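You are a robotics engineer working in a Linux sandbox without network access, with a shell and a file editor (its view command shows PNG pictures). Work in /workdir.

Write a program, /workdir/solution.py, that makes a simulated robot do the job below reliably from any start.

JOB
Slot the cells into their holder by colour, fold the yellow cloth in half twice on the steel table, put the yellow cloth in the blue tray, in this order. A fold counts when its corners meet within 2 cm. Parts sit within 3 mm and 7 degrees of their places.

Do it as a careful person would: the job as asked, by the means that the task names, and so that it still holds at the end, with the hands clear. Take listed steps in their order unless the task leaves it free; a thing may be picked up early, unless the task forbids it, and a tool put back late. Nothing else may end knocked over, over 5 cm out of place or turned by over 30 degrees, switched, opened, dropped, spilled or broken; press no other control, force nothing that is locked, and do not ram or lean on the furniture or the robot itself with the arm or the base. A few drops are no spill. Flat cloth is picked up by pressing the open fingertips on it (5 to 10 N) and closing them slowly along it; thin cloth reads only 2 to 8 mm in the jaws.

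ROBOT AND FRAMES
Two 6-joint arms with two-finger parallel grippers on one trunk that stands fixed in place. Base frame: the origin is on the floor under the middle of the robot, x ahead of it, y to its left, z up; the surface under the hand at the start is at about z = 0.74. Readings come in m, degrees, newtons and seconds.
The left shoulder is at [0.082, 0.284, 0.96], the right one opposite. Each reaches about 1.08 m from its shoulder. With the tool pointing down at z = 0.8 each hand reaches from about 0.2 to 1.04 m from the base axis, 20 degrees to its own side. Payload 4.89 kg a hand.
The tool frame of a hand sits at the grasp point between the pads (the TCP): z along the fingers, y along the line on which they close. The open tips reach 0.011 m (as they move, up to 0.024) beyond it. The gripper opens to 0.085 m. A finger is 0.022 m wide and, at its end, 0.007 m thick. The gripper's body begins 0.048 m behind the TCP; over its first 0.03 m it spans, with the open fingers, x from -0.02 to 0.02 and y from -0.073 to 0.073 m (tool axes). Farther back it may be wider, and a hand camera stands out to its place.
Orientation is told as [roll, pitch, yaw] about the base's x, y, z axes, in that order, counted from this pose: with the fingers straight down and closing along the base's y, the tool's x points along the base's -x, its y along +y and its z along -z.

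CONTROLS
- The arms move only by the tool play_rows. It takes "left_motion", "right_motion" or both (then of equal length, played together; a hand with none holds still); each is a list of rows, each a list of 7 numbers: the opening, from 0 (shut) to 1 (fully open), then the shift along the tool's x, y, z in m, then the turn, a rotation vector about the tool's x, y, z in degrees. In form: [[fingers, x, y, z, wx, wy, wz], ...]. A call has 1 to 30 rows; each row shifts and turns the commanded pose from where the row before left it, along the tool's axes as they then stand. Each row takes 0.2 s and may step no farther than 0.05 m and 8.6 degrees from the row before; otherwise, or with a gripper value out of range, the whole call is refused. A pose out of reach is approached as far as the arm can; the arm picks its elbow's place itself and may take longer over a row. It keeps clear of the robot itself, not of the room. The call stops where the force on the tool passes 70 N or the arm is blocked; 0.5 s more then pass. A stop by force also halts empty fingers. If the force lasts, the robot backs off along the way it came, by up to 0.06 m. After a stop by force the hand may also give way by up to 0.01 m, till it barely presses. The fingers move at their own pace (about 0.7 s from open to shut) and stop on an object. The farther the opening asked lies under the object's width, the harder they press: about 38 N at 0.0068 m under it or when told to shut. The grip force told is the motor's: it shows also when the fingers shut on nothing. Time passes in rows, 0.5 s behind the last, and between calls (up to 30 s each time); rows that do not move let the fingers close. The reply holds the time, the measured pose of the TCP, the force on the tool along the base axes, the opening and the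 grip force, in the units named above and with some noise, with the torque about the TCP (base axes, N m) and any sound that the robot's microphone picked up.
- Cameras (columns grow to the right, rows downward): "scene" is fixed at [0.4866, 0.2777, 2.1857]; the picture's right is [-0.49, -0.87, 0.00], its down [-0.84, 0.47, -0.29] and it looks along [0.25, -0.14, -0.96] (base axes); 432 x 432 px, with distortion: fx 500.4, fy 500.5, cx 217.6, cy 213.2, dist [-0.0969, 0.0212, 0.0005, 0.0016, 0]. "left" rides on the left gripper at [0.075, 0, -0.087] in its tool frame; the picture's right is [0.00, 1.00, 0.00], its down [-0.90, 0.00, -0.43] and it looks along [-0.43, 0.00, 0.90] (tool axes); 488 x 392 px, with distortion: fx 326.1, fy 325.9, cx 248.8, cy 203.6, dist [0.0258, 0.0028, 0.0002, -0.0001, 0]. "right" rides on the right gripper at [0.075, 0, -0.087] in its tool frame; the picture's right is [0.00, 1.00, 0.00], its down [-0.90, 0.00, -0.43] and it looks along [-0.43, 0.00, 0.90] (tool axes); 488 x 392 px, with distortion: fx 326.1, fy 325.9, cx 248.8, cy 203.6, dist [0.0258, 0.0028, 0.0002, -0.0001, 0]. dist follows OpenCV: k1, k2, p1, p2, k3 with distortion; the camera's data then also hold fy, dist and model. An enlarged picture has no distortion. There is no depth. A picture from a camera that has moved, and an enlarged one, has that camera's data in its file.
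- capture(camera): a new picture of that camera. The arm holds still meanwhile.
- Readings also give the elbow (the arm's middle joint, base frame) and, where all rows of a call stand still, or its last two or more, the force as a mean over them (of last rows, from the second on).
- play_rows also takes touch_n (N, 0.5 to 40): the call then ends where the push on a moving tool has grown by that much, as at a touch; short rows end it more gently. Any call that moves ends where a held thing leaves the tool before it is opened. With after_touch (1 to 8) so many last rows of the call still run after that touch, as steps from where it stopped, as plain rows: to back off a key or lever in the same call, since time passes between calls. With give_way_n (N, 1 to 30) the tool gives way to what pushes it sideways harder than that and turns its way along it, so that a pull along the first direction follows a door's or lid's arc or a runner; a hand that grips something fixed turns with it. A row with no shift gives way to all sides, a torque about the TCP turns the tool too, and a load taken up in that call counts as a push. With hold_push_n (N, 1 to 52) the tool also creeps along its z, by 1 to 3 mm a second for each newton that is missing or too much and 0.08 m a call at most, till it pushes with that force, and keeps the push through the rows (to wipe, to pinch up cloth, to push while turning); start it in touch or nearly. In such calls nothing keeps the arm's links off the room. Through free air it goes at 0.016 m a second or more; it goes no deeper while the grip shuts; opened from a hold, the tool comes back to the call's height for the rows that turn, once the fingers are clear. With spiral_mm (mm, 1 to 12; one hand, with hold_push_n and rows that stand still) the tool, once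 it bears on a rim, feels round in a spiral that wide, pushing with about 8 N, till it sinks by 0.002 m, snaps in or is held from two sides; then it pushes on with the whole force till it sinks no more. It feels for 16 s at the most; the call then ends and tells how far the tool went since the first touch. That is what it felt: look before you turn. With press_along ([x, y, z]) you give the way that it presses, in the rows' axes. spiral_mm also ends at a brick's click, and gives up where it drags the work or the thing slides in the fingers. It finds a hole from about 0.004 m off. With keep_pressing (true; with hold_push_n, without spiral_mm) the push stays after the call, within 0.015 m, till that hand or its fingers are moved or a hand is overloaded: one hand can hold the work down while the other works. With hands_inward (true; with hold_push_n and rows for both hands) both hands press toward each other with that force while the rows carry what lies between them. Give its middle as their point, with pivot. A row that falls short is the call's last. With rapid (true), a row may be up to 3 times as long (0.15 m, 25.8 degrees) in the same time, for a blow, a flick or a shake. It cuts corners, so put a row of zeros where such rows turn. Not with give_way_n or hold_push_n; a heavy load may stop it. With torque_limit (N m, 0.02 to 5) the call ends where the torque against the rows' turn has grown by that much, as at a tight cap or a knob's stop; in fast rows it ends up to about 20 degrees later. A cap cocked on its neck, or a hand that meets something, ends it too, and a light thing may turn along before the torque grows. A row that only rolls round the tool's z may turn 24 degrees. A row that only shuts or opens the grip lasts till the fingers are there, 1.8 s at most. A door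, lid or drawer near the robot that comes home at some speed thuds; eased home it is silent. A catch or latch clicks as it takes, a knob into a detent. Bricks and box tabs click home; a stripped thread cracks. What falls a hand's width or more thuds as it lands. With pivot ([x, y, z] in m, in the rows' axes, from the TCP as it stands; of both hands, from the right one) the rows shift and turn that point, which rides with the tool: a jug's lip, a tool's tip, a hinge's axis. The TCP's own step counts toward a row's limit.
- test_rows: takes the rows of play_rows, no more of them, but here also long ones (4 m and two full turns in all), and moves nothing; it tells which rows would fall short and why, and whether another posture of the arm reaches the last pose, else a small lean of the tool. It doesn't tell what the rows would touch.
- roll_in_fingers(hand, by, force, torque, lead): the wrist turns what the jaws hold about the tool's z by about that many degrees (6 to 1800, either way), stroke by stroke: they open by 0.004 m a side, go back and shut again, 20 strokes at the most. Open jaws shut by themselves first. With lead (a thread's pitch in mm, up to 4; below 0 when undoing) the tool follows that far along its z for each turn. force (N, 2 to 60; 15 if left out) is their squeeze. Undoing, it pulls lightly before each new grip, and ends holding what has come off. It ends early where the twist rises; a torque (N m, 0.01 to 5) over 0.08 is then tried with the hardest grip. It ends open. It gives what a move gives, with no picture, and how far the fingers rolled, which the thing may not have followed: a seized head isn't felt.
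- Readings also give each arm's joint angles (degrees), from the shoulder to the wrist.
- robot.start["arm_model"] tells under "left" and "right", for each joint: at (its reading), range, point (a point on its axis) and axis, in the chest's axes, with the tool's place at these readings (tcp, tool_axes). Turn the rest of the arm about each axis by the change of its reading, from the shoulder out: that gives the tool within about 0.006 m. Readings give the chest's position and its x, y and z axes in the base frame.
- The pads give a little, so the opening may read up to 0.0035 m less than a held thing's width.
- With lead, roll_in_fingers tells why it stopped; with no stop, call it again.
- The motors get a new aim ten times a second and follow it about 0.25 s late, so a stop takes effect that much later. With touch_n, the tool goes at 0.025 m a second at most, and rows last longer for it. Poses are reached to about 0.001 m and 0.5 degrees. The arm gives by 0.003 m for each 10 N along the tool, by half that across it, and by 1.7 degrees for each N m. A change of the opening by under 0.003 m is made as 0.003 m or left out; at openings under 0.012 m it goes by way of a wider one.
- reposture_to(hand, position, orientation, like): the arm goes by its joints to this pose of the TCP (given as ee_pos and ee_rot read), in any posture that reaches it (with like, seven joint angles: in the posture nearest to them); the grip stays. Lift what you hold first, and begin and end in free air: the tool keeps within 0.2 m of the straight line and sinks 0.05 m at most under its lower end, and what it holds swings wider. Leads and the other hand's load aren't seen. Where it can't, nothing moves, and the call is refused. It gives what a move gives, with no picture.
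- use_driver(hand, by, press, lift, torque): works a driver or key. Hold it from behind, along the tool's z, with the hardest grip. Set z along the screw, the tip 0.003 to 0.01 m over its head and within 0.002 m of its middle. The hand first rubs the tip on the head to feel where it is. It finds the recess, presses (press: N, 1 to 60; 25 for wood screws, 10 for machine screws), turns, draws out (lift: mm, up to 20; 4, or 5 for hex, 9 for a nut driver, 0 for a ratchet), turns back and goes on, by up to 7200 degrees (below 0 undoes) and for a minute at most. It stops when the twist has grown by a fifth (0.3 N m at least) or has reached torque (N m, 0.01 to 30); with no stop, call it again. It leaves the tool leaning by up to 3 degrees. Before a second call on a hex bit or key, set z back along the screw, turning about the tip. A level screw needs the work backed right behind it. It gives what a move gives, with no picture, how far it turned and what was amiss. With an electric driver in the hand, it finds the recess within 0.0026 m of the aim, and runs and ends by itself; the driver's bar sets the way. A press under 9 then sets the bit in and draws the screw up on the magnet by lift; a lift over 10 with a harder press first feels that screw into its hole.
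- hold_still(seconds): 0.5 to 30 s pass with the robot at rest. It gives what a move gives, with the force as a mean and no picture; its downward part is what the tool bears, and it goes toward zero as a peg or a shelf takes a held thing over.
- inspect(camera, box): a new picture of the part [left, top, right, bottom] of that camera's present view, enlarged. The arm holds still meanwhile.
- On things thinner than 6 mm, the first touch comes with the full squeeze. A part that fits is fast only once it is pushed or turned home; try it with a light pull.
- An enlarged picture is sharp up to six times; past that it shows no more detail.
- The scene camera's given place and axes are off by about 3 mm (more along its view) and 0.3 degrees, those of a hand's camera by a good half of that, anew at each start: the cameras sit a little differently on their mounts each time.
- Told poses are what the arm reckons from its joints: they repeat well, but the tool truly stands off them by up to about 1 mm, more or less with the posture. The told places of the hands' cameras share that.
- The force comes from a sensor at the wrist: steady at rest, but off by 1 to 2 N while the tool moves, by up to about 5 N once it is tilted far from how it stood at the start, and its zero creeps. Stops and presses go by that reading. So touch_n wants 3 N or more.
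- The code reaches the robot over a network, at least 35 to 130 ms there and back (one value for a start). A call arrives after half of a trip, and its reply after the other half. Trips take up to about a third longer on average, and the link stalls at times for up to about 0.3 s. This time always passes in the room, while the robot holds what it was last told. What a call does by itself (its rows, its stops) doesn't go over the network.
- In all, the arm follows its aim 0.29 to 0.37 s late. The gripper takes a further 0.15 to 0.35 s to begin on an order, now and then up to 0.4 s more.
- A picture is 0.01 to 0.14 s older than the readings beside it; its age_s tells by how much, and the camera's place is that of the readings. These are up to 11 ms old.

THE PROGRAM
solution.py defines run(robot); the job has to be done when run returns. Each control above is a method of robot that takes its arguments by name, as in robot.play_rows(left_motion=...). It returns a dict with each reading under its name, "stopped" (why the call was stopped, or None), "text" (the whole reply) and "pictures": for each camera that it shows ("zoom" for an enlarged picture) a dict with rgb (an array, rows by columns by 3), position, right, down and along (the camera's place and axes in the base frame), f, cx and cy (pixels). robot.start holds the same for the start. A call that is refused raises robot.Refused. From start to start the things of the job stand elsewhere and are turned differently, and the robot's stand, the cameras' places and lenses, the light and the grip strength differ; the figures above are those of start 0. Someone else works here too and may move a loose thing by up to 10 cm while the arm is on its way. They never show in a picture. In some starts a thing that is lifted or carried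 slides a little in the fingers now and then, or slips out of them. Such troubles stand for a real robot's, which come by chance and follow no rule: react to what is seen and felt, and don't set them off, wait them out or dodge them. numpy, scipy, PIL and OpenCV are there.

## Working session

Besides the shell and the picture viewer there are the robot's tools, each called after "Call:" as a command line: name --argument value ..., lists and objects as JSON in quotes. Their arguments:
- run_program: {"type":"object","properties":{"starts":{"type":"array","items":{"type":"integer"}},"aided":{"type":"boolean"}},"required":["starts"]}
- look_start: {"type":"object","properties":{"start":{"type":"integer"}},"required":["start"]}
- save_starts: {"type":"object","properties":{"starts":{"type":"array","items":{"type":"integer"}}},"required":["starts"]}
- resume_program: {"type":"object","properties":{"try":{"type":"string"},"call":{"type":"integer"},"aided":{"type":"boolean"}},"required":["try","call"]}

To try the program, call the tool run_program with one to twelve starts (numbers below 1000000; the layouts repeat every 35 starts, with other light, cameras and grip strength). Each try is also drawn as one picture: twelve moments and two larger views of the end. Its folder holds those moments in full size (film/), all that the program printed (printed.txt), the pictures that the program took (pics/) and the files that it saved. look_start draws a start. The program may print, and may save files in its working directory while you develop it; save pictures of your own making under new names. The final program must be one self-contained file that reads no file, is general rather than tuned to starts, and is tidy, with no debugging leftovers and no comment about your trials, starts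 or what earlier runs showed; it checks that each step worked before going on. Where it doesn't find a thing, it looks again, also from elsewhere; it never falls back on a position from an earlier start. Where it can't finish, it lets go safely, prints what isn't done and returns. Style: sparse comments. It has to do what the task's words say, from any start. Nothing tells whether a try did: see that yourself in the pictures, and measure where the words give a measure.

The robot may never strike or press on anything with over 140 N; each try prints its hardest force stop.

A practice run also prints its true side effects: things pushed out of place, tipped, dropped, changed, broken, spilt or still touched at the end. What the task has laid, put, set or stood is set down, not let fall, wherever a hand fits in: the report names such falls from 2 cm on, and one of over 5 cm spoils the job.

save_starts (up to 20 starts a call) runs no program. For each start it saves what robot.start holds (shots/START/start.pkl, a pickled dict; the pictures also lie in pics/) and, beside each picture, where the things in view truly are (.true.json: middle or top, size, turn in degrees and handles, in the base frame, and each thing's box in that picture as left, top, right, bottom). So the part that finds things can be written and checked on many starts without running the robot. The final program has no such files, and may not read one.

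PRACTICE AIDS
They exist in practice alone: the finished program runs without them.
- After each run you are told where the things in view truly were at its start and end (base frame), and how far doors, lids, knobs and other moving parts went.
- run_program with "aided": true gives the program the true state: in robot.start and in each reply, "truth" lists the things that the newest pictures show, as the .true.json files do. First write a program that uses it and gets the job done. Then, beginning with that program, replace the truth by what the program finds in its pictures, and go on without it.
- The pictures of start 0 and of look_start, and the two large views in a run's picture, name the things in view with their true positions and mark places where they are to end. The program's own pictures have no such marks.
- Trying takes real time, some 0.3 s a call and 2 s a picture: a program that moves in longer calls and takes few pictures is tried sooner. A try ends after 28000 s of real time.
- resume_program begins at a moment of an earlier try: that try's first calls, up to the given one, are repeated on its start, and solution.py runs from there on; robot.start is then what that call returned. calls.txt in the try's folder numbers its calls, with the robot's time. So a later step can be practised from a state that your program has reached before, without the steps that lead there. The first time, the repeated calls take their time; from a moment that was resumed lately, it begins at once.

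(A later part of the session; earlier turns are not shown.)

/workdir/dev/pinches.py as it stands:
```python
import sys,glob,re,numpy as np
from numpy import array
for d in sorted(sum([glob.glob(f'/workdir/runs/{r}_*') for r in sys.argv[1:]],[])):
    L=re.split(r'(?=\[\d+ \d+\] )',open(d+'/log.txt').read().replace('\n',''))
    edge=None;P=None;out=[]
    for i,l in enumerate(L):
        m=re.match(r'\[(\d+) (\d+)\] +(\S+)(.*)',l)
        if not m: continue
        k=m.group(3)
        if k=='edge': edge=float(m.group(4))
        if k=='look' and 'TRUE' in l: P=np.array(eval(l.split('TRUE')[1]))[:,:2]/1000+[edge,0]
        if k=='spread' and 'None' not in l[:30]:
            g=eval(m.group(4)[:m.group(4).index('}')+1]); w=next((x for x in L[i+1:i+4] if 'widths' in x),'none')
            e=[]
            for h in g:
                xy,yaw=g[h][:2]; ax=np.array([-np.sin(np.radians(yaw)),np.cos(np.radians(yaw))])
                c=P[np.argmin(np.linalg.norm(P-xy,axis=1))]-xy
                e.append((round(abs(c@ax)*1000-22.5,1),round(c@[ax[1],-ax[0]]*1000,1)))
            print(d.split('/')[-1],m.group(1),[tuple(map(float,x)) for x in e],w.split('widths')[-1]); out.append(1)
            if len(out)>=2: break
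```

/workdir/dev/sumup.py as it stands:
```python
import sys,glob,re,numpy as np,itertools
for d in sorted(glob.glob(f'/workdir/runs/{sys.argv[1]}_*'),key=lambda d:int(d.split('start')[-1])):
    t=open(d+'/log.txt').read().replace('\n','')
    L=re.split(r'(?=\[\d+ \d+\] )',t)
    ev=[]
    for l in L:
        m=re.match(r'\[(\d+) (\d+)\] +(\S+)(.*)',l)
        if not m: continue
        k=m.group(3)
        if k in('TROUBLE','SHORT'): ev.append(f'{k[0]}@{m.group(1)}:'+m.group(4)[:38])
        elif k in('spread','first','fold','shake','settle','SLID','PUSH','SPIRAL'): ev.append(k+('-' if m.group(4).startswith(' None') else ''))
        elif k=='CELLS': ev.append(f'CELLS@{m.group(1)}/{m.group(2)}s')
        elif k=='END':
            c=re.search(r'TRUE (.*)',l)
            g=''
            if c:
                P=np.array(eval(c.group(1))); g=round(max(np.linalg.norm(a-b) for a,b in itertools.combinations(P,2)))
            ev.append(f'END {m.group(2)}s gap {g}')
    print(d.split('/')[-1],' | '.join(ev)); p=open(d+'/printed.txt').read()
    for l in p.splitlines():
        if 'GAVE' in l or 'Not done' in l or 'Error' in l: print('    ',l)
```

Call:
run_program --starts '[21,0,2,4,6,19,24,26,34,20,5,3]' --aided true

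```text
start 21: the program ran to its end; ended at 683 s after 378 calls; force stops 0; side effects: none; picture: runs/038_start21/film.png
truly, at the start (base frame, m): red reference cell middle [0.79, 0.455, 0.764], turned 120.0 degrees; orange reference cell middle [0.734, 0.154, 0.764], turned 1.0 degrees; green reference cell middle [0.673, 0.329, 0.764], turned 85.0 degrees; blue reference cell middle [0.709, 0.055, 0.764], turned -72.0 degrees; purple reference cell middle [0.785, 0.216, 0.764], turned -52.0 degrees; pink reference cell middle [0.804, 0.114, 0.764], turned -103.0 degrees; white reference cell middle [0.771, 0.405, 0.764], turned -126.0 degrees; grey reference cell middle [0.81, 0.027, 0.764], turned 32.0 degrees; black reference cell middle [0.732, 0.109, 0.764], turned 71.0 degrees; yellow cloth middle [0.804, -0.074, 0.759], its own corners [[0.824, -0.05, 0.742], [0.814, -0.153, 0.741], [0.784, -0.179, 0.741], [0.706, 0.027, 0.768]], 29% lying open; steel table top [0.974, -0.06, 0.74], turned -90.0 degrees; cel tray top [0.79, -0.4, 0.744], turned -90.0 degrees; wooden cell holder middle [0.86, 0.25, 0.753], turned -90.0 degrees; blue tray middle [0.79, -0.4, 0.751], turned -90.0 degrees
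truly, at the end (base frame, m): red reference cell middle [0.885, 0.329, 0.772], turned -90.0 degrees; orange reference cell middle [0.884, 0.288, 0.772], turned -90.0 degrees; yellow reference cell middle [0.885, 0.25, 0.772], turned -90.0 degrees; green reference cell middle [0.884, 0.209, 0.772], turned -90.0 degrees; purple reference cell middle [0.842, 0.328, 0.772], turned -90.0 degrees; pink reference cell middle [0.843, 0.288, 0.772], turned -90.0 degrees; white reference cell middle [0.842, 0.249, 0.772], turned -90.0 degrees; grey reference cell middle [0.843, 0.208, 0.772], turned -91.0 degrees; yellow cloth middle [0.795, -0.398, 0.748], its own corners [[0.722, -0.32, 0.755], [0.721, -0.326, 0.745], [0.726, -0.321, 0.747], [0.73, -0.319, 0.748]], 27% lying open; steel table top [0.974, -0.06, 0.74], turned -90.0 degrees; cel tray top [0.79, -0.4, 0.744], turned -90.0 degrees; blue tray middle [0.79, -0.4, 0.751], turned -90.0 degrees

start 0: the program ran to its end; ended at 546 s after 295 calls; force stops 0; side effects: none; picture: runs/038_start0/film.png
truly, at the start (base frame, m): red reference cell middle [0.802, 0.235, 0.764], turned -163.0 degrees; orange reference cell middle [0.748, 0.224, 0.764], turned 37.0 degrees; yellow reference cell middle [0.778, 0.057, 0.764], turned -71.0 degrees; green reference cell middle [0.727, 0.258, 0.764], turned -171.0 degrees; blue reference cell middle [0.774, 0.095, 0.764], turned -50.0 degrees; purple reference cell middle [0.703, 0.19, 0.764], turned 18.0 degrees; pink reference cell middle [0.853, 0.267, 0.764], turned 5.0 degrees; white reference cell middle [0.746, 0.31, 0.764], turned 124.0 degrees; grey reference cell middle [0.825, 0.008, 0.764], turned 49.0 degrees; black reference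 cell middle [0.857, 0.348, 0.764], turned -110.0 degrees; yellow cloth middle [0.892, -0.103, 0.759], its own corners [[0.913, -0.075, 0.741], [0.95, -0.172, 0.741], [0.867, -0.206, 0.741], [0.787, 0.015, 0.741]], 31% lying open; steel table top [1.074, -0.06, 0.74], turned -90.0 degrees; cel tray top [0.89, -0.4, 0.744], turned -90.0 degrees; blue tray middle [0.89, -0.4, 0.751], turned -90.0 degrees
truly, at the end (base frame, m): red reference cell middle [0.984, 0.332, 0.772], turned -90.0 degrees; orange reference cell middle [0.984, 0.291, 0.772], turned -90.0 degrees; yellow reference cell middle [0.984, 0.251, 0.772], turned -90.0 degrees; green reference cell middle [0.984, 0.211, 0.772], turned -90.0 degrees; blue reference cell middle [0.984, 0.172, 0.772], turned -91.0 degrees; purple reference cell middle [0.942, 0.332, 0.772], turned -90.0 degrees; pink reference cell middle [0.942, 0.292, 0.772], turned -90.0 degrees; white reference cell middle [0.942, 0.251, 0.772], turned -91.0 degrees; grey reference cell middle [0.941, 0.211, 0.772], turned -90.0 degrees; black reference cell middle [0.942, 0.171, 0.772], turned -91.0 degrees; yellow cloth middle [0.883, -0.405, 0.748], its own corners [[0.81, -0.328, 0.751], [0.806, -0.334, 0.745], [0.809, -0.329, 0.746], [0.818, -0.328, 0.752]], 26% lying open; steel table top [1.074, -0.06, 0.74], turned -90.0 degrees; cel tray top [0.89, -0.4, 0.744], turned -90.0 degrees
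Trying the cloth again: it is not in the fingers

start 2: the program ran to its end; ended at 530 s after 292 calls; force stops 0; side effects: none; picture: runs/038_start2/film.png
truly, at the start (base frame, m): red reference cell middle [0.923, 0.462, 0.764], turned 29.0 degrees; orange reference cell middle [0.85, 0.217, 0.764], turned -140.0 degrees; yellow reference cell middle [0.971, 0.04, 0.764], turned 144.0 degrees; green reference cell middle [0.814, 0.387, 0.764], turned 35.0 degrees; blue reference cell middle [0.784, 0.265, 0.764], turned -132.0 degrees; purple reference cell middle [0.748, 0.293, 0.764], turned -114.0 degrees; pink reference cell middle [0.876, 0.134, 0.764], turned -148.0 degrees; white reference cell middle [0.74, 0.413, 0.764], turned -141.0 degrees; grey reference cell middle [0.732, 0.183, 0.764], turned 112.0 degrees; black reference cell middle [0.841, 0.287, 0.764], turned 76.0 degrees; yellow cloth middle [0.876, -0.056, 0.759], its own corners [[0.884, -0.018, 0.741], [0.955, -0.097, 0.741], [0.902, -0.155, 0.741], [0.741, 0.022, 0.741]], 32% lying open; steel table top [1.074, -0.01, 0.74], turned -90.0 degrees; cel tray top [0.89, -0.35, 0.744], turned -90.0 degrees; blue tray middle [0.89, -0.35, 0.751], turned -90.0 degrees
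truly, at the end (base frame, m): red reference cell middle [0.984, 0.379, 0.772], turned -90.0 degrees; orange reference cell middle [0.984, 0.338, 0.772], turned -90.0 degrees; yellow reference cell middle [0.984, 0.298, 0.772], turned -90.0 degrees; green reference cell middle [0.984, 0.259, 0.772], turned -90.0 degrees; blue reference cell middle [0.984, 0.218, 0.772], turned -90.0 degrees; purple reference cell middle [0.942, 0.378, 0.772], turned -90.0 degrees; pink reference cell middle [0.942, 0.339, 0.772], turned -90.0 degrees; white reference cell middle [0.942, 0.298, 0.772], turned -90.0 degrees; grey reference cell middle [0.943, 0.258, 0.772], turned -90.0 degrees; black reference cell middle [0.942, 0.219, 0.772], turned -90.0 degrees; yellow cloth middle [0.889, -0.349, 0.748], its own corners [[0.809, -0.275, 0.754], [0.815, -0.277, 0.745], [0.814, -0.274, 0.747], [0.818, -0.274, 0.752]], 27% lying open; steel table top [1.074, -0.01, 0.74], turned -90.0 degrees; cel tray top [0.89, -0.35, 0.744], turned -90.0 degrees

start 4: the program ran to its end; ended at 577 s after 303 calls; force stops 0; side effects: none; picture: runs/038_start4/film.png
truly, at the start (base frame, m): red reference cell middle [0.908, 0.331, 0.764], turned 118.0 degrees; orange reference cell middle [0.79, 0.254, 0.764], turned 42.0 degrees; yellow reference cell middle [0.871, -0.005, 0.764], turned 100.0 degrees; green reference cell middle [0.771, 0.386, 0.764], turned 53.0 degrees; blue reference cell middle [0.774, 0.198, 0.764], turned 4.0 degrees; purple reference cell middle [0.954, 0.359, 0.764], turned 94.0 degrees; pink reference cell middle [0.865, 0.083, 0.764], turned 25.0 degrees; white reference cell middle [0.756, 0.309, 0.764], turned 133.0 degrees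; grey reference cell middle [0.765, 0.064, 0.764], turned -38.0 degrees; black reference cell middle [0.844, 0.217, 0.764], turned 151.0 degrees; yellow cloth middle [0.927, -0.17, 0.757], its own corners [[0.93, -0.109, 0.741], [0.995, -0.22, 0.741], [0.928, -0.285, 0.741], [0.787, -0.09, 0.741]], 33% lying open; steel table top [1.074, -0.11, 0.74], turned -90.0 degrees; cel tray top [0.89, -0.45, 0.744], turned -90.0 degrees; blue tray middle [0.89, -0.45, 0.751], turned -90.0 degrees
truly, at the end (base frame, m): red reference cell middle [0.981, 0.28, 0.772], turned -91.0 degrees; green reference cell middle [0.98, 0.161, 0.772], turned -91.0 degrees; purple reference cell middle [0.939, 0.281, 0.772], turned -91.0 degrees; pink reference cell middle [0.939, 0.241, 0.772], turned -91.0 degrees; grey reference cell middle [0.938, 0.161, 0.772], turned -91.0 degrees; black reference cell middle [0.938, 0.121, 0.772], turned -90.0 degrees; yellow cloth middle [0.883, -0.448, 0.748], its own corners [[0.805, -0.374, 0.753], [0.807, -0.376, 0.745], [0.807, -0.372, 0.747], [0.812, -0.374, 0.751]], 26% lying open; steel table top [1.074, -0.11, 0.74], turned -90.0 degrees; cel tray top [0.89, -0.45, 0.744], turned -90.0 degrees

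start 6: the program ran to its end; ended at 595 s after 302 calls; force stops 0; side effects: none; picture: runs/038_start6/film.png
truly, at the start (base frame, m): red reference cell middle [0.743, 0.354, 0.764], turned 6.0 degrees; orange reference cell middle [0.819, 0.481, 0.764], turned 132.0 degrees; yellow reference cell middle [0.833, 0.265, 0.764], turned 70.0 degrees; green reference cell middle [0.809, 0.551, 0.764], turned 152.0 degrees; blue reference cell middle [0.791, 0.377, 0.764], turned -122.0 degrees; purple reference cell middle [0.72, 0.411, 0.764], turned 61.0 degrees; pink reference cell middle [0.798, 0.262, 0.764], turned -124.0 degrees; white reference cell middle [0.793, 0.418, 0.764], turned -19.0 degrees; grey reference cell middle [0.805, 0.203, 0.764], turned 92.0 degrees; black reference cell middle [0.824, 0.333, 0.764], turned -99.0 degrees; yellow cloth middle [0.885, -0.003, 0.759], its own corners [[0.896, 0.045, 0.741], [0.941, -0.061, 0.741], [0.881, -0.102, 0.741], [0.774, 0.098, 0.741]], 31% lying open; steel table top [1.074, 0.04, 0.74], turned -90.0 degrees; cel tray top [0.89, -0.3, 0.744], turned -90.0 degrees
truly, at the end (base frame, m): red reference cell middle [0.981, 0.432, 0.772], turned -90.0 degrees; orange reference cell middle [0.981, 0.392, 0.772], turned -91.0 degrees; yellow reference cell middle [0.981, 0.352, 0.772], turned -90.0 degrees; green reference cell middle [0.981, 0.312, 0.772], turned -90.0 degrees; blue reference cell middle [0.981, 0.271, 0.772], turned -90.0 degrees; purple reference cell middle [0.939, 0.432, 0.772], turned -90.0 degrees; pink reference cell middle [0.939, 0.392, 0.772], turned -90.0 degrees; white reference cell middle [0.939, 0.351, 0.772], turned -90.0 degrees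; grey reference cell middle [0.94, 0.311, 0.772], turned -90.0 degrees; black reference cell middle [0.939, 0.272, 0.772], turned -90.0 degrees; yellow cloth middle [0.887, -0.3, 0.748], its own corners [[0.81, -0.226, 0.754], [0.814, -0.227, 0.745], [0.815, -0.226, 0.746], [0.817, -0.225, 0.751]], 27% lying open; steel table top [1.074, 0.04, 0.74], turned -90.0 degrees; cel tray top [0.89, -0.3, 0.744], turned -90.0 degrees

start 19: the program ran to its end; ended at 517 s after 281 calls; force stops 0; side effects: none; picture: runs/038_start19/film.png
truly, at the start (base frame, m): red reference cell middle [0.812, 0.363, 0.764], turned -156.0 degrees; orange reference cell middle [0.839, 0.21, 0.764], turned 10.0 degrees; yellow reference cell middle [0.775, 0.148, 0.764], turned -51.0 degrees; green reference cell middle [0.845, 0.51, 0.764], turned -9.0 degrees; blue reference cell middle [0.757, 0.196, 0.764], turned -138.0 degrees; purple reference cell middle [0.858, 0.31, 0.764], turned -67.0 degrees; pink reference cell middle [0.897, 0.217, 0.764], turned 96.0 degrees; white reference cell middle [0.859, 0.426, 0.764], turned 129.0 degrees; grey reference cell middle [0.717, 0.173, 0.764], turned 7.0 degrees; black reference cell middle [0.877, 0.392, 0.764], turned 28.0 degrees; yellow cloth middle [0.867, -0.021, 0.758], its own corners [[0.86, 0.028, 0.741], [0.952, -0.048, 0.741], [0.918, -0.104, 0.741], [0.71, 0.005, 0.741]], 31% lying open; steel table top [1.074, 0.04, 0.74], turned -90.0 degrees; cel tray top [0.89, -0.3, 0.744], turned -90.0 degrees; wooden cell holder middle [0.96, 0.35, 0.753], turned -90.0 degrees
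truly, at the end (base frame, m): red reference cell middle [0.985, 0.429, 0.772], turned -90.0 degrees; orange reference cell middle [0.985, 0.39, 0.772], turned -90.0 degrees; yellow reference cell middle [0.985, 0.349, 0.772], turned -90.0 degrees; green reference cell middle [0.986, 0.311, 0.772], turned -90.0 degrees; blue reference cell middle [0.985, 0.269, 0.772], turned -90.0 degrees; purple reference cell middle [0.943, 0.429, 0.772], turned -90.0 degrees; pink reference cell middle [0.943, 0.389, 0.772], turned -90.0 degrees; white reference cell middle [0.943, 0.35, 0.772], turned -90.0 degrees; grey reference cell middle [0.943, 0.309, 0.772], turned -90.0 degrees; black reference cell middle [0.944, 0.27, 0.772], turned -90.0 degrees; yellow cloth middle [0.886, -0.302, 0.748], its own corners [[0.81, -0.226, 0.752], [0.811, -0.228, 0.746], [0.811, -0.225, 0.748], [0.816, -0.225, 0.75]], 26% lying open; steel table top [1.074, 0.04, 0.74], turned -90.0 degrees; cel tray top [0.89, -0.3, 0.744], turned -90.0 degrees

start 24: the program ran to its end; ended at 751 s after 380 calls; force stops 0; side effects: none; picture: runs/038_start24/film.png
truly, at the start (base frame, m): red reference cell middle [0.869, 0.369, 0.764], turned -110.0 degrees; orange reference cell middle [0.696, 0.125, 0.764], turned -84.0 degrees; yellow reference cell middle [0.812, 0.086, 0.764], turned 141.0 degrees; green reference cell middle [0.92, 0.379, 0.764], turned -137.0 degrees; blue reference cell middle [0.745, 0.169, 0.764], turned 21.0 degrees; purple reference cell middle [0.862, 0.289, 0.764], turned -175.0 degrees; pink reference cell middle [0.951, 0.065, 0.764], turned -169.0 degrees; white reference cell middle [0.8, 0.191, 0.764], turned -42.0 degrees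; grey reference cell middle [0.772, 0.13, 0.764], turned 94.0 degrees; black reference cell middle [0.835, 0.208, 0.764], turned 70.0 degrees; yellow cloth middle [0.896, -0.071, 0.758], its own corners [[0.897, -0.023, 0.741], [0.981, -0.103, 0.741], [0.933, -0.157, 0.741], [0.747, -0.018, 0.741]], 31% lying open; steel table top [1.074, -0.06, 0.74], turned -90.0 degrees; cel tray top [0.89, -0.4, 0.744], turned -90.0 degrees
truly, at the end (base frame, m): red reference cell middle [0.982, 0.329, 0.772], turned -90.0 degrees; orange reference cell middle [0.982, 0.29, 0.772], turned -91.0 degrees; yellow reference cell middle [0.982, 0.249, 0.772], turned -91.0 degrees; green reference cell middle [0.982, 0.209, 0.772], turned -90.0 degrees; blue reference cell middle [0.982, 0.169, 0.772], turned -90.0 degrees; purple reference cell middle [0.94, 0.329, 0.772], turned -90.0 degrees; pink reference cell middle [0.94, 0.29, 0.772], turned -90.0 degrees; white reference cell middle [0.94, 0.25, 0.772], turned -90.0 degrees; grey reference cell middle [0.94, 0.209, 0.772], turned -90.0 degrees; black reference cell middle [0.94, 0.17, 0.772], turned -90.0 degrees; yellow cloth middle [0.885, -0.397, 0.748], its own corners [[0.819, -0.318, 0.75], [0.816, -0.321, 0.757], [0.807, -0.325, 0.745], [0.818, -0.318, 0.749]], 26% lying open; steel table top [1.074, -0.06, 0.74], turned -90.0 degrees; cel tray top [0.89, -0.4, 0.744], turned -90.0 degrees
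Trying the cloth again: stopped in row 4 (right hand): the held thing left the tool; the commanded pose is now the measured one
Trying the cloth again: stopped in row 4 (right hand): the held thing left the tool; the commanded pose is now the measured one
Trying the cloth again: a hand fell short of its goal

start 26: the program ran to its end; ended at 525 s after 288 calls; force stops 0; side effects: none; picture: runs/038_start26/film.png
truly, at the start (base frame, m): red reference cell middle [0.752, 0.298, 0.764], turned -136.0 degrees; orange reference cell middle [0.745, 0.129, 0.764], turned -144.0 degrees; yellow reference cell middle [0.941, -0.058, 0.764], turned 61.0 degrees; green reference cell middle [0.796, 0.399, 0.764], turned 165.0 degrees; blue reference cell middle [0.735, 0.169, 0.764], turned -109.0 degrees; purple reference cell middle [0.911, 0.372, 0.764], turned -43.0 degrees; pink reference cell middle [0.857, 0.092, 0.764], turned 176.0 degrees; white reference cell middle [0.754, 0.225, 0.764], turned 130.0 degrees; grey reference cell middle [0.796, 0.115, 0.764], turned -8.0 degrees; black reference cell middle [0.88, 0.276, 0.764], turned -67.0 degrees; yellow cloth middle [0.861, -0.142, 0.758], its own corners [[0.888, -0.112, 0.741], [0.899, -0.214, 0.741], [0.809, -0.242, 0.741], [0.793, -0.014, 0.741]], 30% lying open; steel table top [1.074, -0.11, 0.74], turned -90.0 degrees; cel tray top [0.89, -0.45, 0.744], turned -90.0 degrees; wooden cell holder middle [0.96, 0.2, 0.753], turned -90.0 degrees
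truly, at the end (base frame, m): red reference cell middle [0.983, 0.281, 0.772], turned -90.0 degrees; orange reference cell middle [0.983, 0.241, 0.772], turned -90.0 degrees; yellow reference cell middle [0.983, 0.201, 0.772], turned -90.0 degrees; green reference cell middle [0.982, 0.16, 0.772], turned -90.0 degrees; blue reference cell middle [0.982, 0.121, 0.772], turned -90.0 degrees; purple reference cell middle [0.941, 0.281, 0.772], turned -90.0 degrees; pink reference cell middle [0.941, 0.24, 0.772], turned -90.0 degrees; white reference cell middle [0.941, 0.201, 0.772], turned -90.0 degrees; grey reference cell middle [0.94, 0.161, 0.772], turned -90.0 degrees; black reference cell middle [0.94, 0.121, 0.772], turned -90.0 degrees; yellow cloth middle [0.889, -0.451, 0.748], its own corners [[0.814, -0.375, 0.754], [0.815, -0.378, 0.746], [0.819, -0.375, 0.749], [0.82, -0.375, 0.751]], 27% lying open; steel table top [1.074, -0.11, 0.74], turned -90.0 degrees; cel tray top [0.89, -0.45, 0.744], turned -90.0 degrees

start 34: the program ran to its end; ended at 574 s after 293 calls; force stops 0; side effects: none; picture: runs/038_start34/film.png
truly, at the start (base frame, m): red reference cell middle [0.85, 0.518, 0.764], turned 133.0 degrees; orange reference cell middle [0.84, 0.311, 0.764], turned 82.0 degrees; yellow reference cell middle [0.885, 0.26, 0.764], turned 58.0 degrees; green reference cell middle [0.857, 0.399, 0.764], turned -5.0 degrees; blue reference cell middle [0.805, 0.186, 0.764], turned -155.0 degrees; purple reference cell middle [0.9, 0.385, 0.764], turned 35.0 degrees; pink reference cell middle [0.854, 0.192, 0.764], turned -45.0 degrees; white reference cell middle [0.742, 0.267, 0.764], turned -169.0 degrees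; grey reference cell middle [0.781, 0.089, 0.764], turned 100.0 degrees; black reference cell middle [0.761, 0.13, 0.764], turned 149.0 degrees; yellow cloth middle [0.85, -0.089, 0.758], its own corners [[0.875, -0.059, 0.741], [0.889, -0.166, 0.741], [0.837, -0.198, 0.741], [0.744, 0.017, 0.741]], 31% lying open; steel table top [1.074, -0.06, 0.74], turned -90.0 degrees; cel tray top [0.89, -0.4, 0.744], turned -90.0 degrees
truly, at the end (base frame, m): red reference cell middle [0.988, 0.33, 0.772], turned -89.0 degrees; orange reference cell middle [0.988, 0.29, 0.772], turned -89.0 degrees; yellow reference cell middle [0.989, 0.249, 0.772], turned -89.0 degrees; green reference cell middle [0.989, 0.209, 0.772], turned -89.0 degrees; purple reference cell middle [0.945, 0.329, 0.772], turned -90.0 degrees; pink reference cell middle [0.945, 0.289, 0.772], turned -89.0 degrees; white reference cell middle [0.947, 0.25, 0.772], turned -90.0 degrees; grey reference cell middle [0.947, 0.209, 0.772], turned -90.0 degrees; black reference cell middle [0.947, 0.169, 0.772], turned -90.0 degrees; yellow cloth middle [0.886, -0.402, 0.748], its own corners [[0.808, -0.329, 0.757], [0.806, -0.331, 0.745], [0.814, -0.326, 0.746], [0.822, -0.325, 0.75]], 26% lying open; steel table top [1.074, -0.06, 0.74], turned -90.0 degrees; cel tray top [0.89, -0.4, 0.744], turned -90.0 degrees

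start 20: the program ran to its end; ended at 523 s after 287 calls; force stops 0; side effects: none; picture: runs/038_start20/film.png
truly, at the start (base frame, m): red reference cell middle [0.906, 0.598, 0.764], turned -95.0 degrees; orange reference cell middle [0.82, 0.439, 0.764], turned 17.0 degrees; yellow reference cell middle [0.765, 0.108, 0.764], turned -65.0 degrees; green reference cell middle [0.736, 0.546, 0.764], turned 54.0 degrees; blue reference cell middle [0.735, 0.208, 0.764], turned 107.0 degrees; purple reference cell middle [0.708, 0.307, 0.764], turned -46.0 degrees; pink reference cell middle [0.883, 0.187, 0.764], turned 88.0 degrees; white reference cell middle [0.779, 0.41, 0.764], turned -95.0 degrees; grey reference cell middle [0.662, 0.331, 0.764], turned -66.0 degrees; black reference cell middle [0.828, 0.391, 0.764], turned 167.0 degrees; yellow cloth middle [0.805, 0.042, 0.759], its own corners [[0.8, 0.086, 0.741], [0.887, 0.04, 0.741], [0.851, -0.053, 0.741], [0.654, 0.083, 0.741]], 32% lying open; steel table top [1.024, 0.04, 0.74], turned -90.0 degrees; cel tray top [0.84, -0.3, 0.744], turned -90.0 degrees
truly, at the end (base frame, m): green reference cell middle [0.931, 0.31, 0.772], turned -91.0 degrees; blue reference cell middle [0.931, 0.27, 0.772], turned -90.0 degrees; grey reference cell middle [0.889, 0.31, 0.772], turned -90.0 degrees; black reference cell middle [0.889, 0.269, 0.772], turned -90.0 degrees; yellow cloth middle [0.837, -0.297, 0.748], its own corners [[0.757, -0.223, 0.75], [0.762, -0.225, 0.745], [0.763, -0.22, 0.747], [0.77, -0.221, 0.752]], 27% lying open; steel table top [1.024, 0.04, 0.74], turned -90.0 degrees; cel tray top [0.84, -0.3, 0.744], turned -90.0 degrees

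start 5: the program ran to its end; ended at 504 s after 278 calls; force stops 0; side effects: none; picture: runs/038_start5/film.png
truly, at the start (base frame, m): red reference cell middle [0.876, 0.449, 0.764], turned -103.0 degrees; orange reference cell middle [0.687, 0.391, 0.764], turned 6.0 degrees; yellow reference cell middle [0.697, 0.09, 0.764], turned 1.0 degrees; green reference cell middle [0.744, 0.478, 0.764], turned -52.0 degrees; blue reference cell middle [0.718, 0.217, 0.764], turned 94.0 degrees; purple reference cell middle [0.66, 0.316, 0.764], turned -179.0 degrees; pink reference cell middle [0.846, 0.11, 0.764], turned -89.0 degrees; white reference cell middle [0.629, 0.34, 0.764], turned 48.0 degrees; grey reference cell middle [0.734, 0.295, 0.764], turned -173.0 degrees; black reference cell middle [0.659, 0.221, 0.764], turned -171.0 degrees; yellow cloth middle [0.826, -0.021, 0.757], its own corners [[0.829, 0.019, 0.741], [0.904, -0.037, 0.741], [0.862, -0.117, 0.742], [0.68, 0.042, 0.741]], 32% lying open; steel table top [0.974, -0.01, 0.74], turned -90.0 degrees; cel tray top [0.79, -0.35, 0.744], turned -90.0 degrees; blue tray middle [0.79, -0.35, 0.751], turned -90.0 degrees; wooden cell holder middle [0.86, 0.3, 0.753], turned -90.0 degrees
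truly, at the end (base frame, m): red reference cell middle [0.887, 0.38, 0.772], turned -89.0 degrees; orange reference cell middle [0.887, 0.34, 0.772], turned -90.0 degrees; yellow reference cell middle [0.888, 0.3, 0.772], turned -90.0 degrees; green reference cell middle [0.888, 0.26, 0.772], turned -90.0 degrees; blue reference cell middle [0.888, 0.221, 0.772], turned -90.0 degrees; purple reference cell middle [0.845, 0.38, 0.772], turned -90.0 degrees; pink reference cell middle [0.845, 0.34, 0.772], turned -90.0 degrees; white reference cell middle [0.846, 0.3, 0.772], turned -90.0 degrees; grey reference cell middle [0.845, 0.26, 0.772], turned -90.0 degrees; black reference cell middle [0.846, 0.221, 0.772], turned -90.0 degrees; yellow cloth middle [0.787, -0.355, 0.748], its own corners [[0.713, -0.279, 0.755], [0.71, -0.284, 0.745], [0.713, -0.28, 0.75], [0.723, -0.281, 0.751]], 27% lying open; steel table top [0.974, -0.01, 0.74], turned -90.0 degrees; cel tray top [0.79, -0.35, 0.744], turned -90.0 degrees; blue tray middle [0.79, -0.35, 0.751], turned -90.0 degrees

start 3: the program ran to its end; ended at 553 s after 299 calls; force stops 0; side effects: none; picture: runs/038_start3/film.png
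truly, at the start (base frame, m): red reference cell middle [0.843, 0.384, 0.764], turned 149.0 degrees; orange reference cell middle [0.708, 0.18, 0.764], turned 61.0 degrees; yellow reference cell middle [0.843, -0.005, 0.764], turned 94.0 degrees; green reference cell middle [0.668, 0.222, 0.764], turned 102.0 degrees; blue reference cell middle [0.711, 0.052, 0.764], turned 117.0 degrees; purple reference cell middle [0.829, 0.172, 0.764], turned -167.0 degrees; pink reference cell middle [0.757, 0.104, 0.764], turned 64.0 degrees; white reference cell middle [0.765, 0.287, 0.764], turned -21.0 degrees; grey reference cell middle [0.805, 0.107, 0.764], turned -85.0 degrees; black reference cell middle [0.757, 0.226, 0.764], turned -89.0 degrees; yellow cloth middle [0.87, -0.147, 0.756], its own corners [[0.876, -0.113, 0.741], [0.947, -0.179, 0.741], [0.89, -0.246, 0.741], [0.739, -0.064, 0.741]], 31% lying open; steel table top [1.024, -0.11, 0.74], turned -90.0 degrees; cel tray top [0.84, -0.45, 0.744], turned -90.0 degrees; wooden cell holder middle [0.91, 0.2, 0.753], turned -90.0 degrees; blue tray middle [0.84, -0.45, 0.751], turned -90.0 degrees
truly, at the end (base frame, m): red reference cell middle [0.935, 0.279, 0.772], turned -90.0 degrees; orange reference cell middle [0.935, 0.239, 0.772], turned -90.0 degrees; yellow reference cell middle [0.934, 0.199, 0.772], turned -90.0 degrees; green reference cell middle [0.935, 0.159, 0.772], turned -90.0 degrees; blue reference cell middle [0.934, 0.119, 0.772], turned -90.0 degrees; purple reference cell middle [0.892, 0.279, 0.772], turned -90.0 degrees; pink reference cell middle [0.893, 0.239, 0.772], turned -90.0 degrees; white reference cell middle [0.893, 0.199, 0.772], turned -90.0 degrees; grey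 reference cell middle [0.892, 0.159, 0.772], turned -91.0 degrees; black reference cell middle [0.892, 0.119, 0.772], turned -90.0 degrees; yellow cloth middle [0.834, -0.448, 0.748], its own corners [[0.754, -0.376, 0.75], [0.759, -0.376, 0.745], [0.76, -0.375, 0.746], [0.765, -0.374, 0.752]], 27% lying open; steel table top [1.024, -0.11, 0.74], turned -90.0 degrees; cel tray top [0.84, -0.45, 0.744], turned -90.0 degrees
```

```bash
cd /workdir; python3 dev/sumup.py 038 | cut -c1-200; python3 dev/folds.py 038; python3 dev/pinches.py 038 | tail -30
```

```text
038_start0 PUSH | PUSH | CELLS@178/293s | spread | T@199: it is not in the fingers | spread | first | fold | settle | END 542s gap 15
038_start2 CELLS@197/313s | spread | first | fold | settle | END 525s gap 11
038_start3 CELLS@201/342s | spread | first | fold | settle | END 549s gap 11
038_start4 PUSH | CELLS@207/368s | spread | first | fold | settle | END 573s gap 8
038_start5 PUSH | PUSH | CELLS@183/294s | spread | first | fold | settle | END 500s gap 15
038_start6 PUSH | SPIRAL | PUSH | SPIRAL | PUSH | SPIRAL | PUSH | CELLS@198/353s | spread | first | fold | settle | END 590s gap 10
038_start19 CELLS@186/305s | spread | first | fold | settle | END 512s gap 7
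038_start20 PUSH | CELLS@187/305s | spread | first | fold | settle | END 519s gap 13
038_start21 CELLS@273/465s | spread | first | fold | settle | END 680s gap 12
038_start24 CELLS@174/280s | spread | first | spread | T@223: stopped in row 4 (right hand): the he | spread | T@242: stopped in row 4 (right hand): the he | spread | spread | S@281: {'left': (array([
038_start26 CELLS@184/305s | spread | first | fold | settle | END 520s gap 9
038_start34 PUSH | PUSH | PUSH | SPIRAL | CELLS@194/348s | spread | first | fold | settle | END 570s gap 18
038_start0 near[37, 53] f1 [[-5,5],[-4,2]] f2 [-1.0,7.5] end [12,6,7]
038_start19 near[17, 17] f1 [[-5,5],[-5,3]] f2 [4.0,1.5] end [6,3,6]
038_start2 near[20, 34] f1 [[-4,9],[-6,5]] f2 [5.0,-4.5] end [9,3,9]
038_start20 near[-1, 58] f1 [[-4,7],[-6,6]] f2 [2.5,0.5] end [13,5,7]
038_start21 near[6, 23] f1 [[-4,7],[-5,2]] f2 [-0.5,-1.0] end [9,7,10]
038_start24 near[31, 31] f1 [[25,22],[-6,16]] near[27, 40] f1 [[-8,-9],[-5,-5]] f2 [7.5,3.5] end [12,7,12]
038_start26 near[31, 33] f1 [[-5,4],[-6,1]] f2 [0.0,2.0] end [6,3,8]
038_start3 near[17, 24] f1 [[-7,8],[-8,6]] f2 [3.5,1.0] end [11,2,7]
038_start34 near[17, 20] f1 [[-3,7],[-5,-1]] f2 [5.0,3.0] end [16,6,12]
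038_start4 near[44, 52] f1 [[-3,7],[-3,3]] f2 [6.5,0.5] end [7,4,8]
038_start5 near[28, 30] f1 [[-8,7],[-7,1]] f2 [5.0,5.0] end [13,5,10]
038_start6 near[16, 17] f1 [[-3,6],[-5,3]] f2 [3.5,1.5] end [7,2,9]
038_start0 194 [(7.3, -1.8), (2.4, 1.7)]  [0.0024, 0.0]
038_start0 208 [(6.5, -1.9), (2.9, 0.6)]  [0.0029, 0.0019]
038_start19 202 [(5.6, -2.7), (6.9, 1.8)]  [0.0024, 0.008]
038_start2 213 [(0.7, 0.2), (8.4, -1.3)]  [0.0026, 0.0019]
038_start20 203 [(3.2, -0.3), (6.2, 0.3)]  [0.0023, 0.0067]Traceback (most recent call last):
  File "/workdir/dev/pinches.py", line 11, in <module>
    if k=='look' and 'TRUE' in l: P=np.array(eval(l.split('TRUE')[1]))[:,:2]/1000+[edge,0]
                                    ~~~~~~~~~~~~~~~~~~~~~~~~~~~~~~~~~~~~~~~~~~~~~^~~~~~~~~
TypeError: unsupported operand type(s) for +: 'float' and 'NoneType'
```

```bash
cd /workdir && sed -n '/CELLS DONE/,$p' runs/038_start24/log.txt | cut -c1-250 | head -60; echo; sed -n '126,175p' runs/038_start21/log.txt | cut -c1-200
```

```text
[174 280] CELLS DONE
[186 297] edge 0.67
[190 304] look [ 0.2086 -0.0822] [0.2614 0.162 ] 6.234 0.7004 TRUE [[227,-23,1],[311,-103,1],[263,-157,1],[77,-18,1]]
[190 304]   halfway 0.1086 [0.0077, 0.019, 0.0265] [-0.295, 0.299] 0.299
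[190 304] spread {'left': (array([ 0.7621, -0.0337]), -131.2035578537621, -90), 'right': (array([ 0.9073, -0.1396]), 53.240645486566905, -90)} [(array([ 0.927, -0.154]), 0.9), (array([ 0.976, -0.115]), 0.34), (array([ 1.008, -0.066]), 0.26), (array([
[192 309]   agreed 0.8095
[195 317]   widths [0.0023, 0.002]
[196 322]   widths [0.0023, 0.002]
[201 326]   stretch 0.2346 2.85
[202 331]   widths [0.0023, 0.002]
[206 341] look [ 0.1615 -0.0355] [0.2713 0.3203] 0.3095 0.9757 TRUE [[31,121,3],[31,-193,1],[278,-156,2],[269,104,2]]
[206 341]   halfway 0.3152 [0.0014, 0.0009, 0.0016] [-0.007, 0.003] 0.8544
[206 341] first {'left': (array([0.8518, 0.1057]), -89.81486004708333), 'right': (array([ 0.8527, -0.1786]), 90.18513995291667)}
[208 345]   agreed 0.981
[211 353]   widths [0.0023, 0.0023]
[212 357]   widths [0.0023, 0.0023]
[213 361]   widths [0.0023, 0.0023]
[217 370] look [ 0.1099 -0.0241] [0.171  0.3338] -0.2664 0.9151 TRUE [[55,141,4],[37,-174,2],[43,-190,1],[30,119,1]]
[217 370]   halfway 0.3089 [0.0023, 0.0137, 0.029] [-0.048, -0.114] 0.5263
[217 370] spread {'left': (array([0.8473, 0.1184]), -45.79698916108953, -90), 'right': (array([ 0.8448, -0.168 ]), 46.223739188516475, 90)} [(array([ 0.71 , -0.188]), 0.75), (array([ 0.863, -0.185]), 0.94), (array([0.865, 0.135]), 0.99), (array([0.72
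[219 374]   agreed 0.8929
[222 385]   widths [0.0072, 0.0068]
[223 386] TROUBLE stopped in row 4 (right hand): the held thing left the tool; the commanded pose is now the measured one
[234 414] look [0.0813 0.108 ] [0.2011 0.2686] 39.9911 0.6468 TRUE [[-30,185,-19],[89,-60,8],[17,18,9],[54,136,1]]
[236 416] look [0.0845 0.1042] [0.1992 0.2763] 38.9982 0.653 TRUE [[-30,185,-19],[89,-60,8],[17,18,9],[54,136,1]]
[236 416]   halfway 0.2741 [0.0283, 0.0351, 0.0116] [-0.269, -0.573] 0.3622
[236 416] spread {'left': (array([0.7455, 0.2264]), -5.368824762598905, 90), 'right': (array([0.71  , 0.0398]), 129.75030862420385, 90)} [(array([0.691, 0.024]), 0.64), (array([ 0.76 , -0.061]), 0.52), (array([0.748, 0.251]), 0.5), (array([0.635, 0.1
[238 421]   agreed 0.9238
[241 434]   widths [0.0023, 0.0075]
[242 435] TROUBLE stopped in row 4 (right hand): the held thing left the tool; the commanded pose is now the measured one
[253 463] look [0.0814 0.1239] [0.2546 0.2055] -41.5839 0.6913 TRUE [[-32,180,-14],[105,-32,1],[27,29,10],[75,163,1]]
[255 465] look [0.0832 0.12  ] [0.2615 0.2049] -41.768 0.6902 TRUE [[-32,180,-14],[105,-32,1],[27,29,10],[75,163,1]]
[255 465]   halfway 0.1276 [0.0036, 0.0174, 0.0295] [0.04, 0.202] 0.3727
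[255 465] spread {'left': (array([0.7336, 0.2385]), 6.333283006231511, 90), 'right': (array([0.7183, 0.046 ]), 124.15213204947997, 90)} [(array([0.698, 0.032]), 0.17), (array([ 0.772, -0.029]), 0.88), (array([0.731, 0.263]), 0.15), (array([0.634, 0.1
[257 469]   agreed 0.9643
[260 480]   widths [0.0032, 0.0072]
[261 484]   widths [0.0032, 0.0064]
[268 491]   stretch 0.2465 2.25
[269 496]   widths [0.0032, 0.004]
[273 506] look [ 0.273  -0.0145] [0.2071 0.279 ] -33.903 0.5844 TRUE [[199,57,5],[155,-89,1],[259,-181,1],[221,26,1]]
[275 508] look [ 0.2734 -0.0143] [0.2072 0.281 ] -33.8293 0.5809 TRUE [[199,57,5],[155,-89,1],[259,-181,1],[221,26,1]]
[275 508]   halfway 0.2348 [0.0199, 0.022, 0.0121] [-0.803, 0.083] 0.3409
[275 508] spread {'left': (array([ 0.8281, -0.0438]), -113.07868299781575, -90), 'right': (array([ 0.9439, -0.157 ]), 39.012460419505544, -90)} [(array([ 0.823, -0.087]), 0.63), (array([ 0.932, -0.176]), 0.37), (array([ 0.959, -0.176]), 0.9), (array(
[277 512]   agreed 0.8776
[280 524]   widths [0.0064, 0.0085]
[281 529] SHORT {'left': (array([0.73 , 0.069, 1.099]), array([0.7306, 0.0521, 1.096 ])), 'right': (array([ 0.73 , -0.123,  1.099]), array([ 0.7288, -0.1069,  1.0948]))} ['left_contact_force: [-0.1, -40.9, -0.5]', 'left_gripper_force: 44.0', 'right_c
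[281 529] TROUBLE a hand fell short of its goal
[282 533] SHORT {'left': (array([0.89  , 0.0525, 0.7795]), array([0.8894, 0.0651, 0.7815])), 'right': (array([ 0.89  , -0.1065,  0.7795]), array([ 0.8878, -0.1181,  0.7803]))} ['left_contact_force: [0.9, -46.0, -0.3]', 'left_gripper_force: 44.0', 'ri
[283 535] SHORT {'left': (array([0.8894, 0.0651, 0.7815]), array([0.8926, 0.0849, 0.7796]))} ['left_contact_force: [0.0, -0.1, -0.5]', 'left_mean force: [0.46, -11.92, -0.06]', 'left_gripper_force: 0.0', 'right_contact_force: [-0.3, 0.9, 0.3]', 'righ
[291 552] look [ 0.1932 -0.0472] [0.1977 0.2959] 0.0 0.8303 TRUE [[47,92,1],[235,-23,5],[289,-177,6],[112,-167,1]]
[293 553] look [ 0.1701 -0.0463] [0.2452 0.2975] 2.5772 0.8031 TRUE [[47,92,1],[235,-23,5],[289,-177,6],[112,-167,1]]
[293 553]   halfway 0.2682 [0.0038, 0.0202, 0.0192] [-0.332, 0.087] 0.5905
[293 553] spread {'left': (array([0.7308, 0.0754]), -132.42590122742465, -90), 'right': (array([ 0.7696, -0.1591]), 124.95065659820679, 90)} [(array([ 0.75 , -0.173]), 0.15), (array([ 0.789, -0.195]), 0.08), (array([ 0.845, -0.181]), 0.0), (array([ 0
[295 559]   agreed 0.8141
[298 568]   widths [0.0016, 0.0023]
[299 571]   widths [0.0016, 0.0023]
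[301 573]   stretch 0.2281 2.3
[302 578]   widths [0.0016, 0.0023]
[306 588] look [ 0.1809 -0.0432] [0.3073 0.3198] 2.9598 0.8945 TRUE [[304,102,39],[27,97,1],[40,-209,1],[293,-179,3]]
[306 588]   halfway 0.3056 [0.0016, 0.0011, 0.001] [0.041, -0.023] 0.8859

[246 418]   marks [0.0064    nan 0.0051 0.0099] [0.5901 0.5509 0.5384 0.599 ]
[246 418] slot 2 [ 0.7298 -0.0047  0.7883] 145.5028 False [] 12.1979
[248 421]   confirm [ 0.7302 -0.0053  0.7883] 236.0026 0.8319 [0.0186 0.2192 1.372 ] 0.2513
[248 421]   label [0.0266    nan    nan    nan]
[251 427]   grip 0.0125 [-0.4  0.5  0.7] [-0.      0.0001 -0.0003] [0.3    0.2    0.0021]
[254 436]   put True [0.618  0.2501 0.7883] 90 0 [-0.0006  0.     -0.0003]
[258 444]   confirm [0.6169 0.2511 0.7883] 1.8718 0.8183 [-0.0232  0.2329  1.6773] 0.1356
[258 444]   marks [0.1191    nan    nan 0.0054] [0.2635 0.2756 0.2324 0.2598]
[258 444] slot 2 [0.6169 0.2511 0.7883] 1.8718 False [0] 12.0875
[260 447]   confirm [0.6164 0.2508 0.7883] 0.603 0.8642 [0.0134 0.2282 1.7019] 0.113
[260 447]   label [0.1805    nan    nan    nan]
[263 452]   grip 0.0125 [-0.3  0.6  0.8] [-0.0005  0.0004 -0.0006] [-0.0002  0.1     0.203 ]
[265 454]   hole [ 0.     -0.0008] 0.8707 0.0724
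[265 454]   held 0.0003 0.0002 0.7808 0.0125
[266 456]   near [-0.2385  0.2293  6.1001]
[267 458]   insert True [ -0.2359   0.8379 -16.5953] [ 0.5 -0.1  1.7]
[271 463]   check 0 [ 0.0005 -0.0007  0.    ] 0.8176 0.0782
[271 463]   check 1 [-0.0005 -0.0011  0.    ] 0.7541 0.0861
[271 463]   check 5 [-0.0008 -0.0016  0.    ] 0.7295 0.1001
[271 463]   check 6 [-0.0003 -0.0017  0.    ] 0.7908 0.0882
[273 465]   check 2 [ 0.0001 -0.0008  0.    ] 0.7512 0.0195
[273 465]   check 3 [-0.0005 -0.0007  0.    ] 0.8004 0.07
[273 465]   check 4 [ 0.0002 -0.0009  0.    ] 0.8091 0.0718
[273 465]   check 7 [-0.0007 -0.0007  0.    ] 0.8012 0.0249
[273 465]   check 8 [-0.0002 -0.0015  0.    ] 0.7564 0.0246
[273 465]   check 9 [-0.0001 -0.001   0.    ] 0.7928 0.0449
[273 465] CELLS DONE
[285 482] edge 0.5706
[289 491] look [ 0.206  -0.1447] [0.2319 0.183 ] -23.4351 0.6975 TRUE [[259,-102,1],[237,-214,1],[192,-245,1],[136,-17,1]]
[289 491]   halfway 0.1644 [0.0155, 0.0092, 0.0264] [-0.456, -0.004] 0.2984
[289 491] spread {'left': (array([ 0.7164, -0.0405]), -162.62214663107306, -90), 'right': (array([ 0.7617, -0.2143]), 5.335952213550172, -90)} [(array([ 0.697, -0.181]), 0.13), (array([ 0.764, -0.239]
[291 497]   agreed 0.9773
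[294 505]   widths [0.0023, 0.002]
[295 509]   widths [0.0026, 0.002]
[299 513]   stretch 0.2487 2.45
[300 517]   widths [0.0023, 0.002]
[304 527] look [ 0.1706 -0.0146] [0.3142 0.3151] -3.7384 0.9666 TRUE [[23,149,1],[6,-166,3],[304,-185,5],[318,110,19]]
[304 527]   halfway 0.3107 [0.0018, 0.0018, 0.0007] [-0.024, 0.02] 0.9643
[304 527] first {'left': (array([0.7487, 0.1241]), -92.52821552699133), 'right': (array([ 0.7355, -0.155 ]), 87.47178447300867)}
[306 531]   agreed 0.9381
[309 538]   widths [0.0023, 0.0023]
[310 542]   widths [0.0023, 0.0023]
[311 546]   widths [0.0023, 0.0023]
[315 557] look [ 0.1206 -0.0292] [0.1577 0.3198] -0.5557 0.9703 TRUE [[44,127,5],[39,-189,4],[44,-191,1],[48,120,2]]
[315 557]   ends [[0.1985 0.1249]
 [0.0448 0.1299]] -90.4566 [0.3141 0.3175]
[315 557] slide right [ 0.691  -0.0305] -45.2283 [0.7035215234896912, -0.03973164615585323] 90.4566
[323 573] look [ 0.1379 -0.037 ] [0.3157 0.1582] -1.0531 0.9684 TRUE [[-23,-114,-5],[288,-122,4],[290,-117,1],[-18,-108,-8]]
[323 573]   ends [[-0.0179  0.043 ]
 [-0.0257 -0.111 ]] -1.0331 [0.3141 0.3175]
```

```bash
cd /workdir && sed -n '206,236p' runs/038_start24/calls.txt | cut -c1-260; ls runs/038_start24/pics | awk -F_ '$1>205 && $1<260' | grep png; cat dev/late.py
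```

```text
206 341.3 s capture
207 345.2 s play_rows
208 345.3 s capture
209 346.4 s play_rows
210 347.8 s play_rows
211 353.1 s play_rows
212 357.1 s play_rows
213 360.6 s play_rows
214 364.0 s play_rows
215 367.1 s play_rows
216 370.3 s play_rows
217 370.3 s capture
218 374.2 s play_rows
219 374.4 s capture
220 375.6 s play_rows
221 376.9 s play_rows
222 385.1 s play_rows
223 386.3 s play_rows
224 388.1 s play_rows
225 389.2 s play_rows
226 392.4 s play_rows
227 399.1 s play_rows
228 402.4 s play_rows
229 404.2 s play_rows
230 405.5 s play_rows
231 408.2 s play_rows
232 409.2 s play_rows
233 413.5 s play_rows
234 413.6 s capture
235 416.2 s play_rows
236 416.2 s capture
206_left.png
208_left.png
209_right.png
211_left.png
212_right.png
215_left.png
216_right.png
224_right.png
226_left.png
242_right.png
244_left.png
254_right.png
256_left.png
import sys,glob,os
sys.path.insert(0,'/workdir/dev')
import cv2,numpy as np
# late.py out cols scale run:from:to ...
out,cols,scale=sys.argv[1],int(sys.argv[2]),float(sys.argv[3]); ims=[]
for a in sys.argv[4:]:
    run,*r=a.split(':'); lo,hi=int(r[0]),int(r[1]) if len(r)>1 else 99999
    for f in sorted(glob.glob(f'/workdir/runs/{run}/pics/*.png'),key=lambda f:int(os.path.basename(f).split('_')[0])):
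        n=int(os.path.basename(f).split('_')[0])
        if lo<=n<=hi:
            im=cv2.resize(cv2.imread(f),(int(488*scale),int(392*scale)),interpolation=cv2.INTER_AREA); cv2.putText(im,run[4:]+' '+os.path.basename(f)[:-4],(3,13),0,0.45,(0,255,0),1); ims.append(im)
while len(ims)%cols: ims.append(0*ims[0])
cv2.imwrite(out,np.vstack([np.hstack(ims[i:i+cols]) for i in range(0,len(ims),cols)]))
```

```bash
cd /workdir && python3 dev/late.py view/a.png 4 0.8 038_start24:205:330
```

```text
(no output)
```

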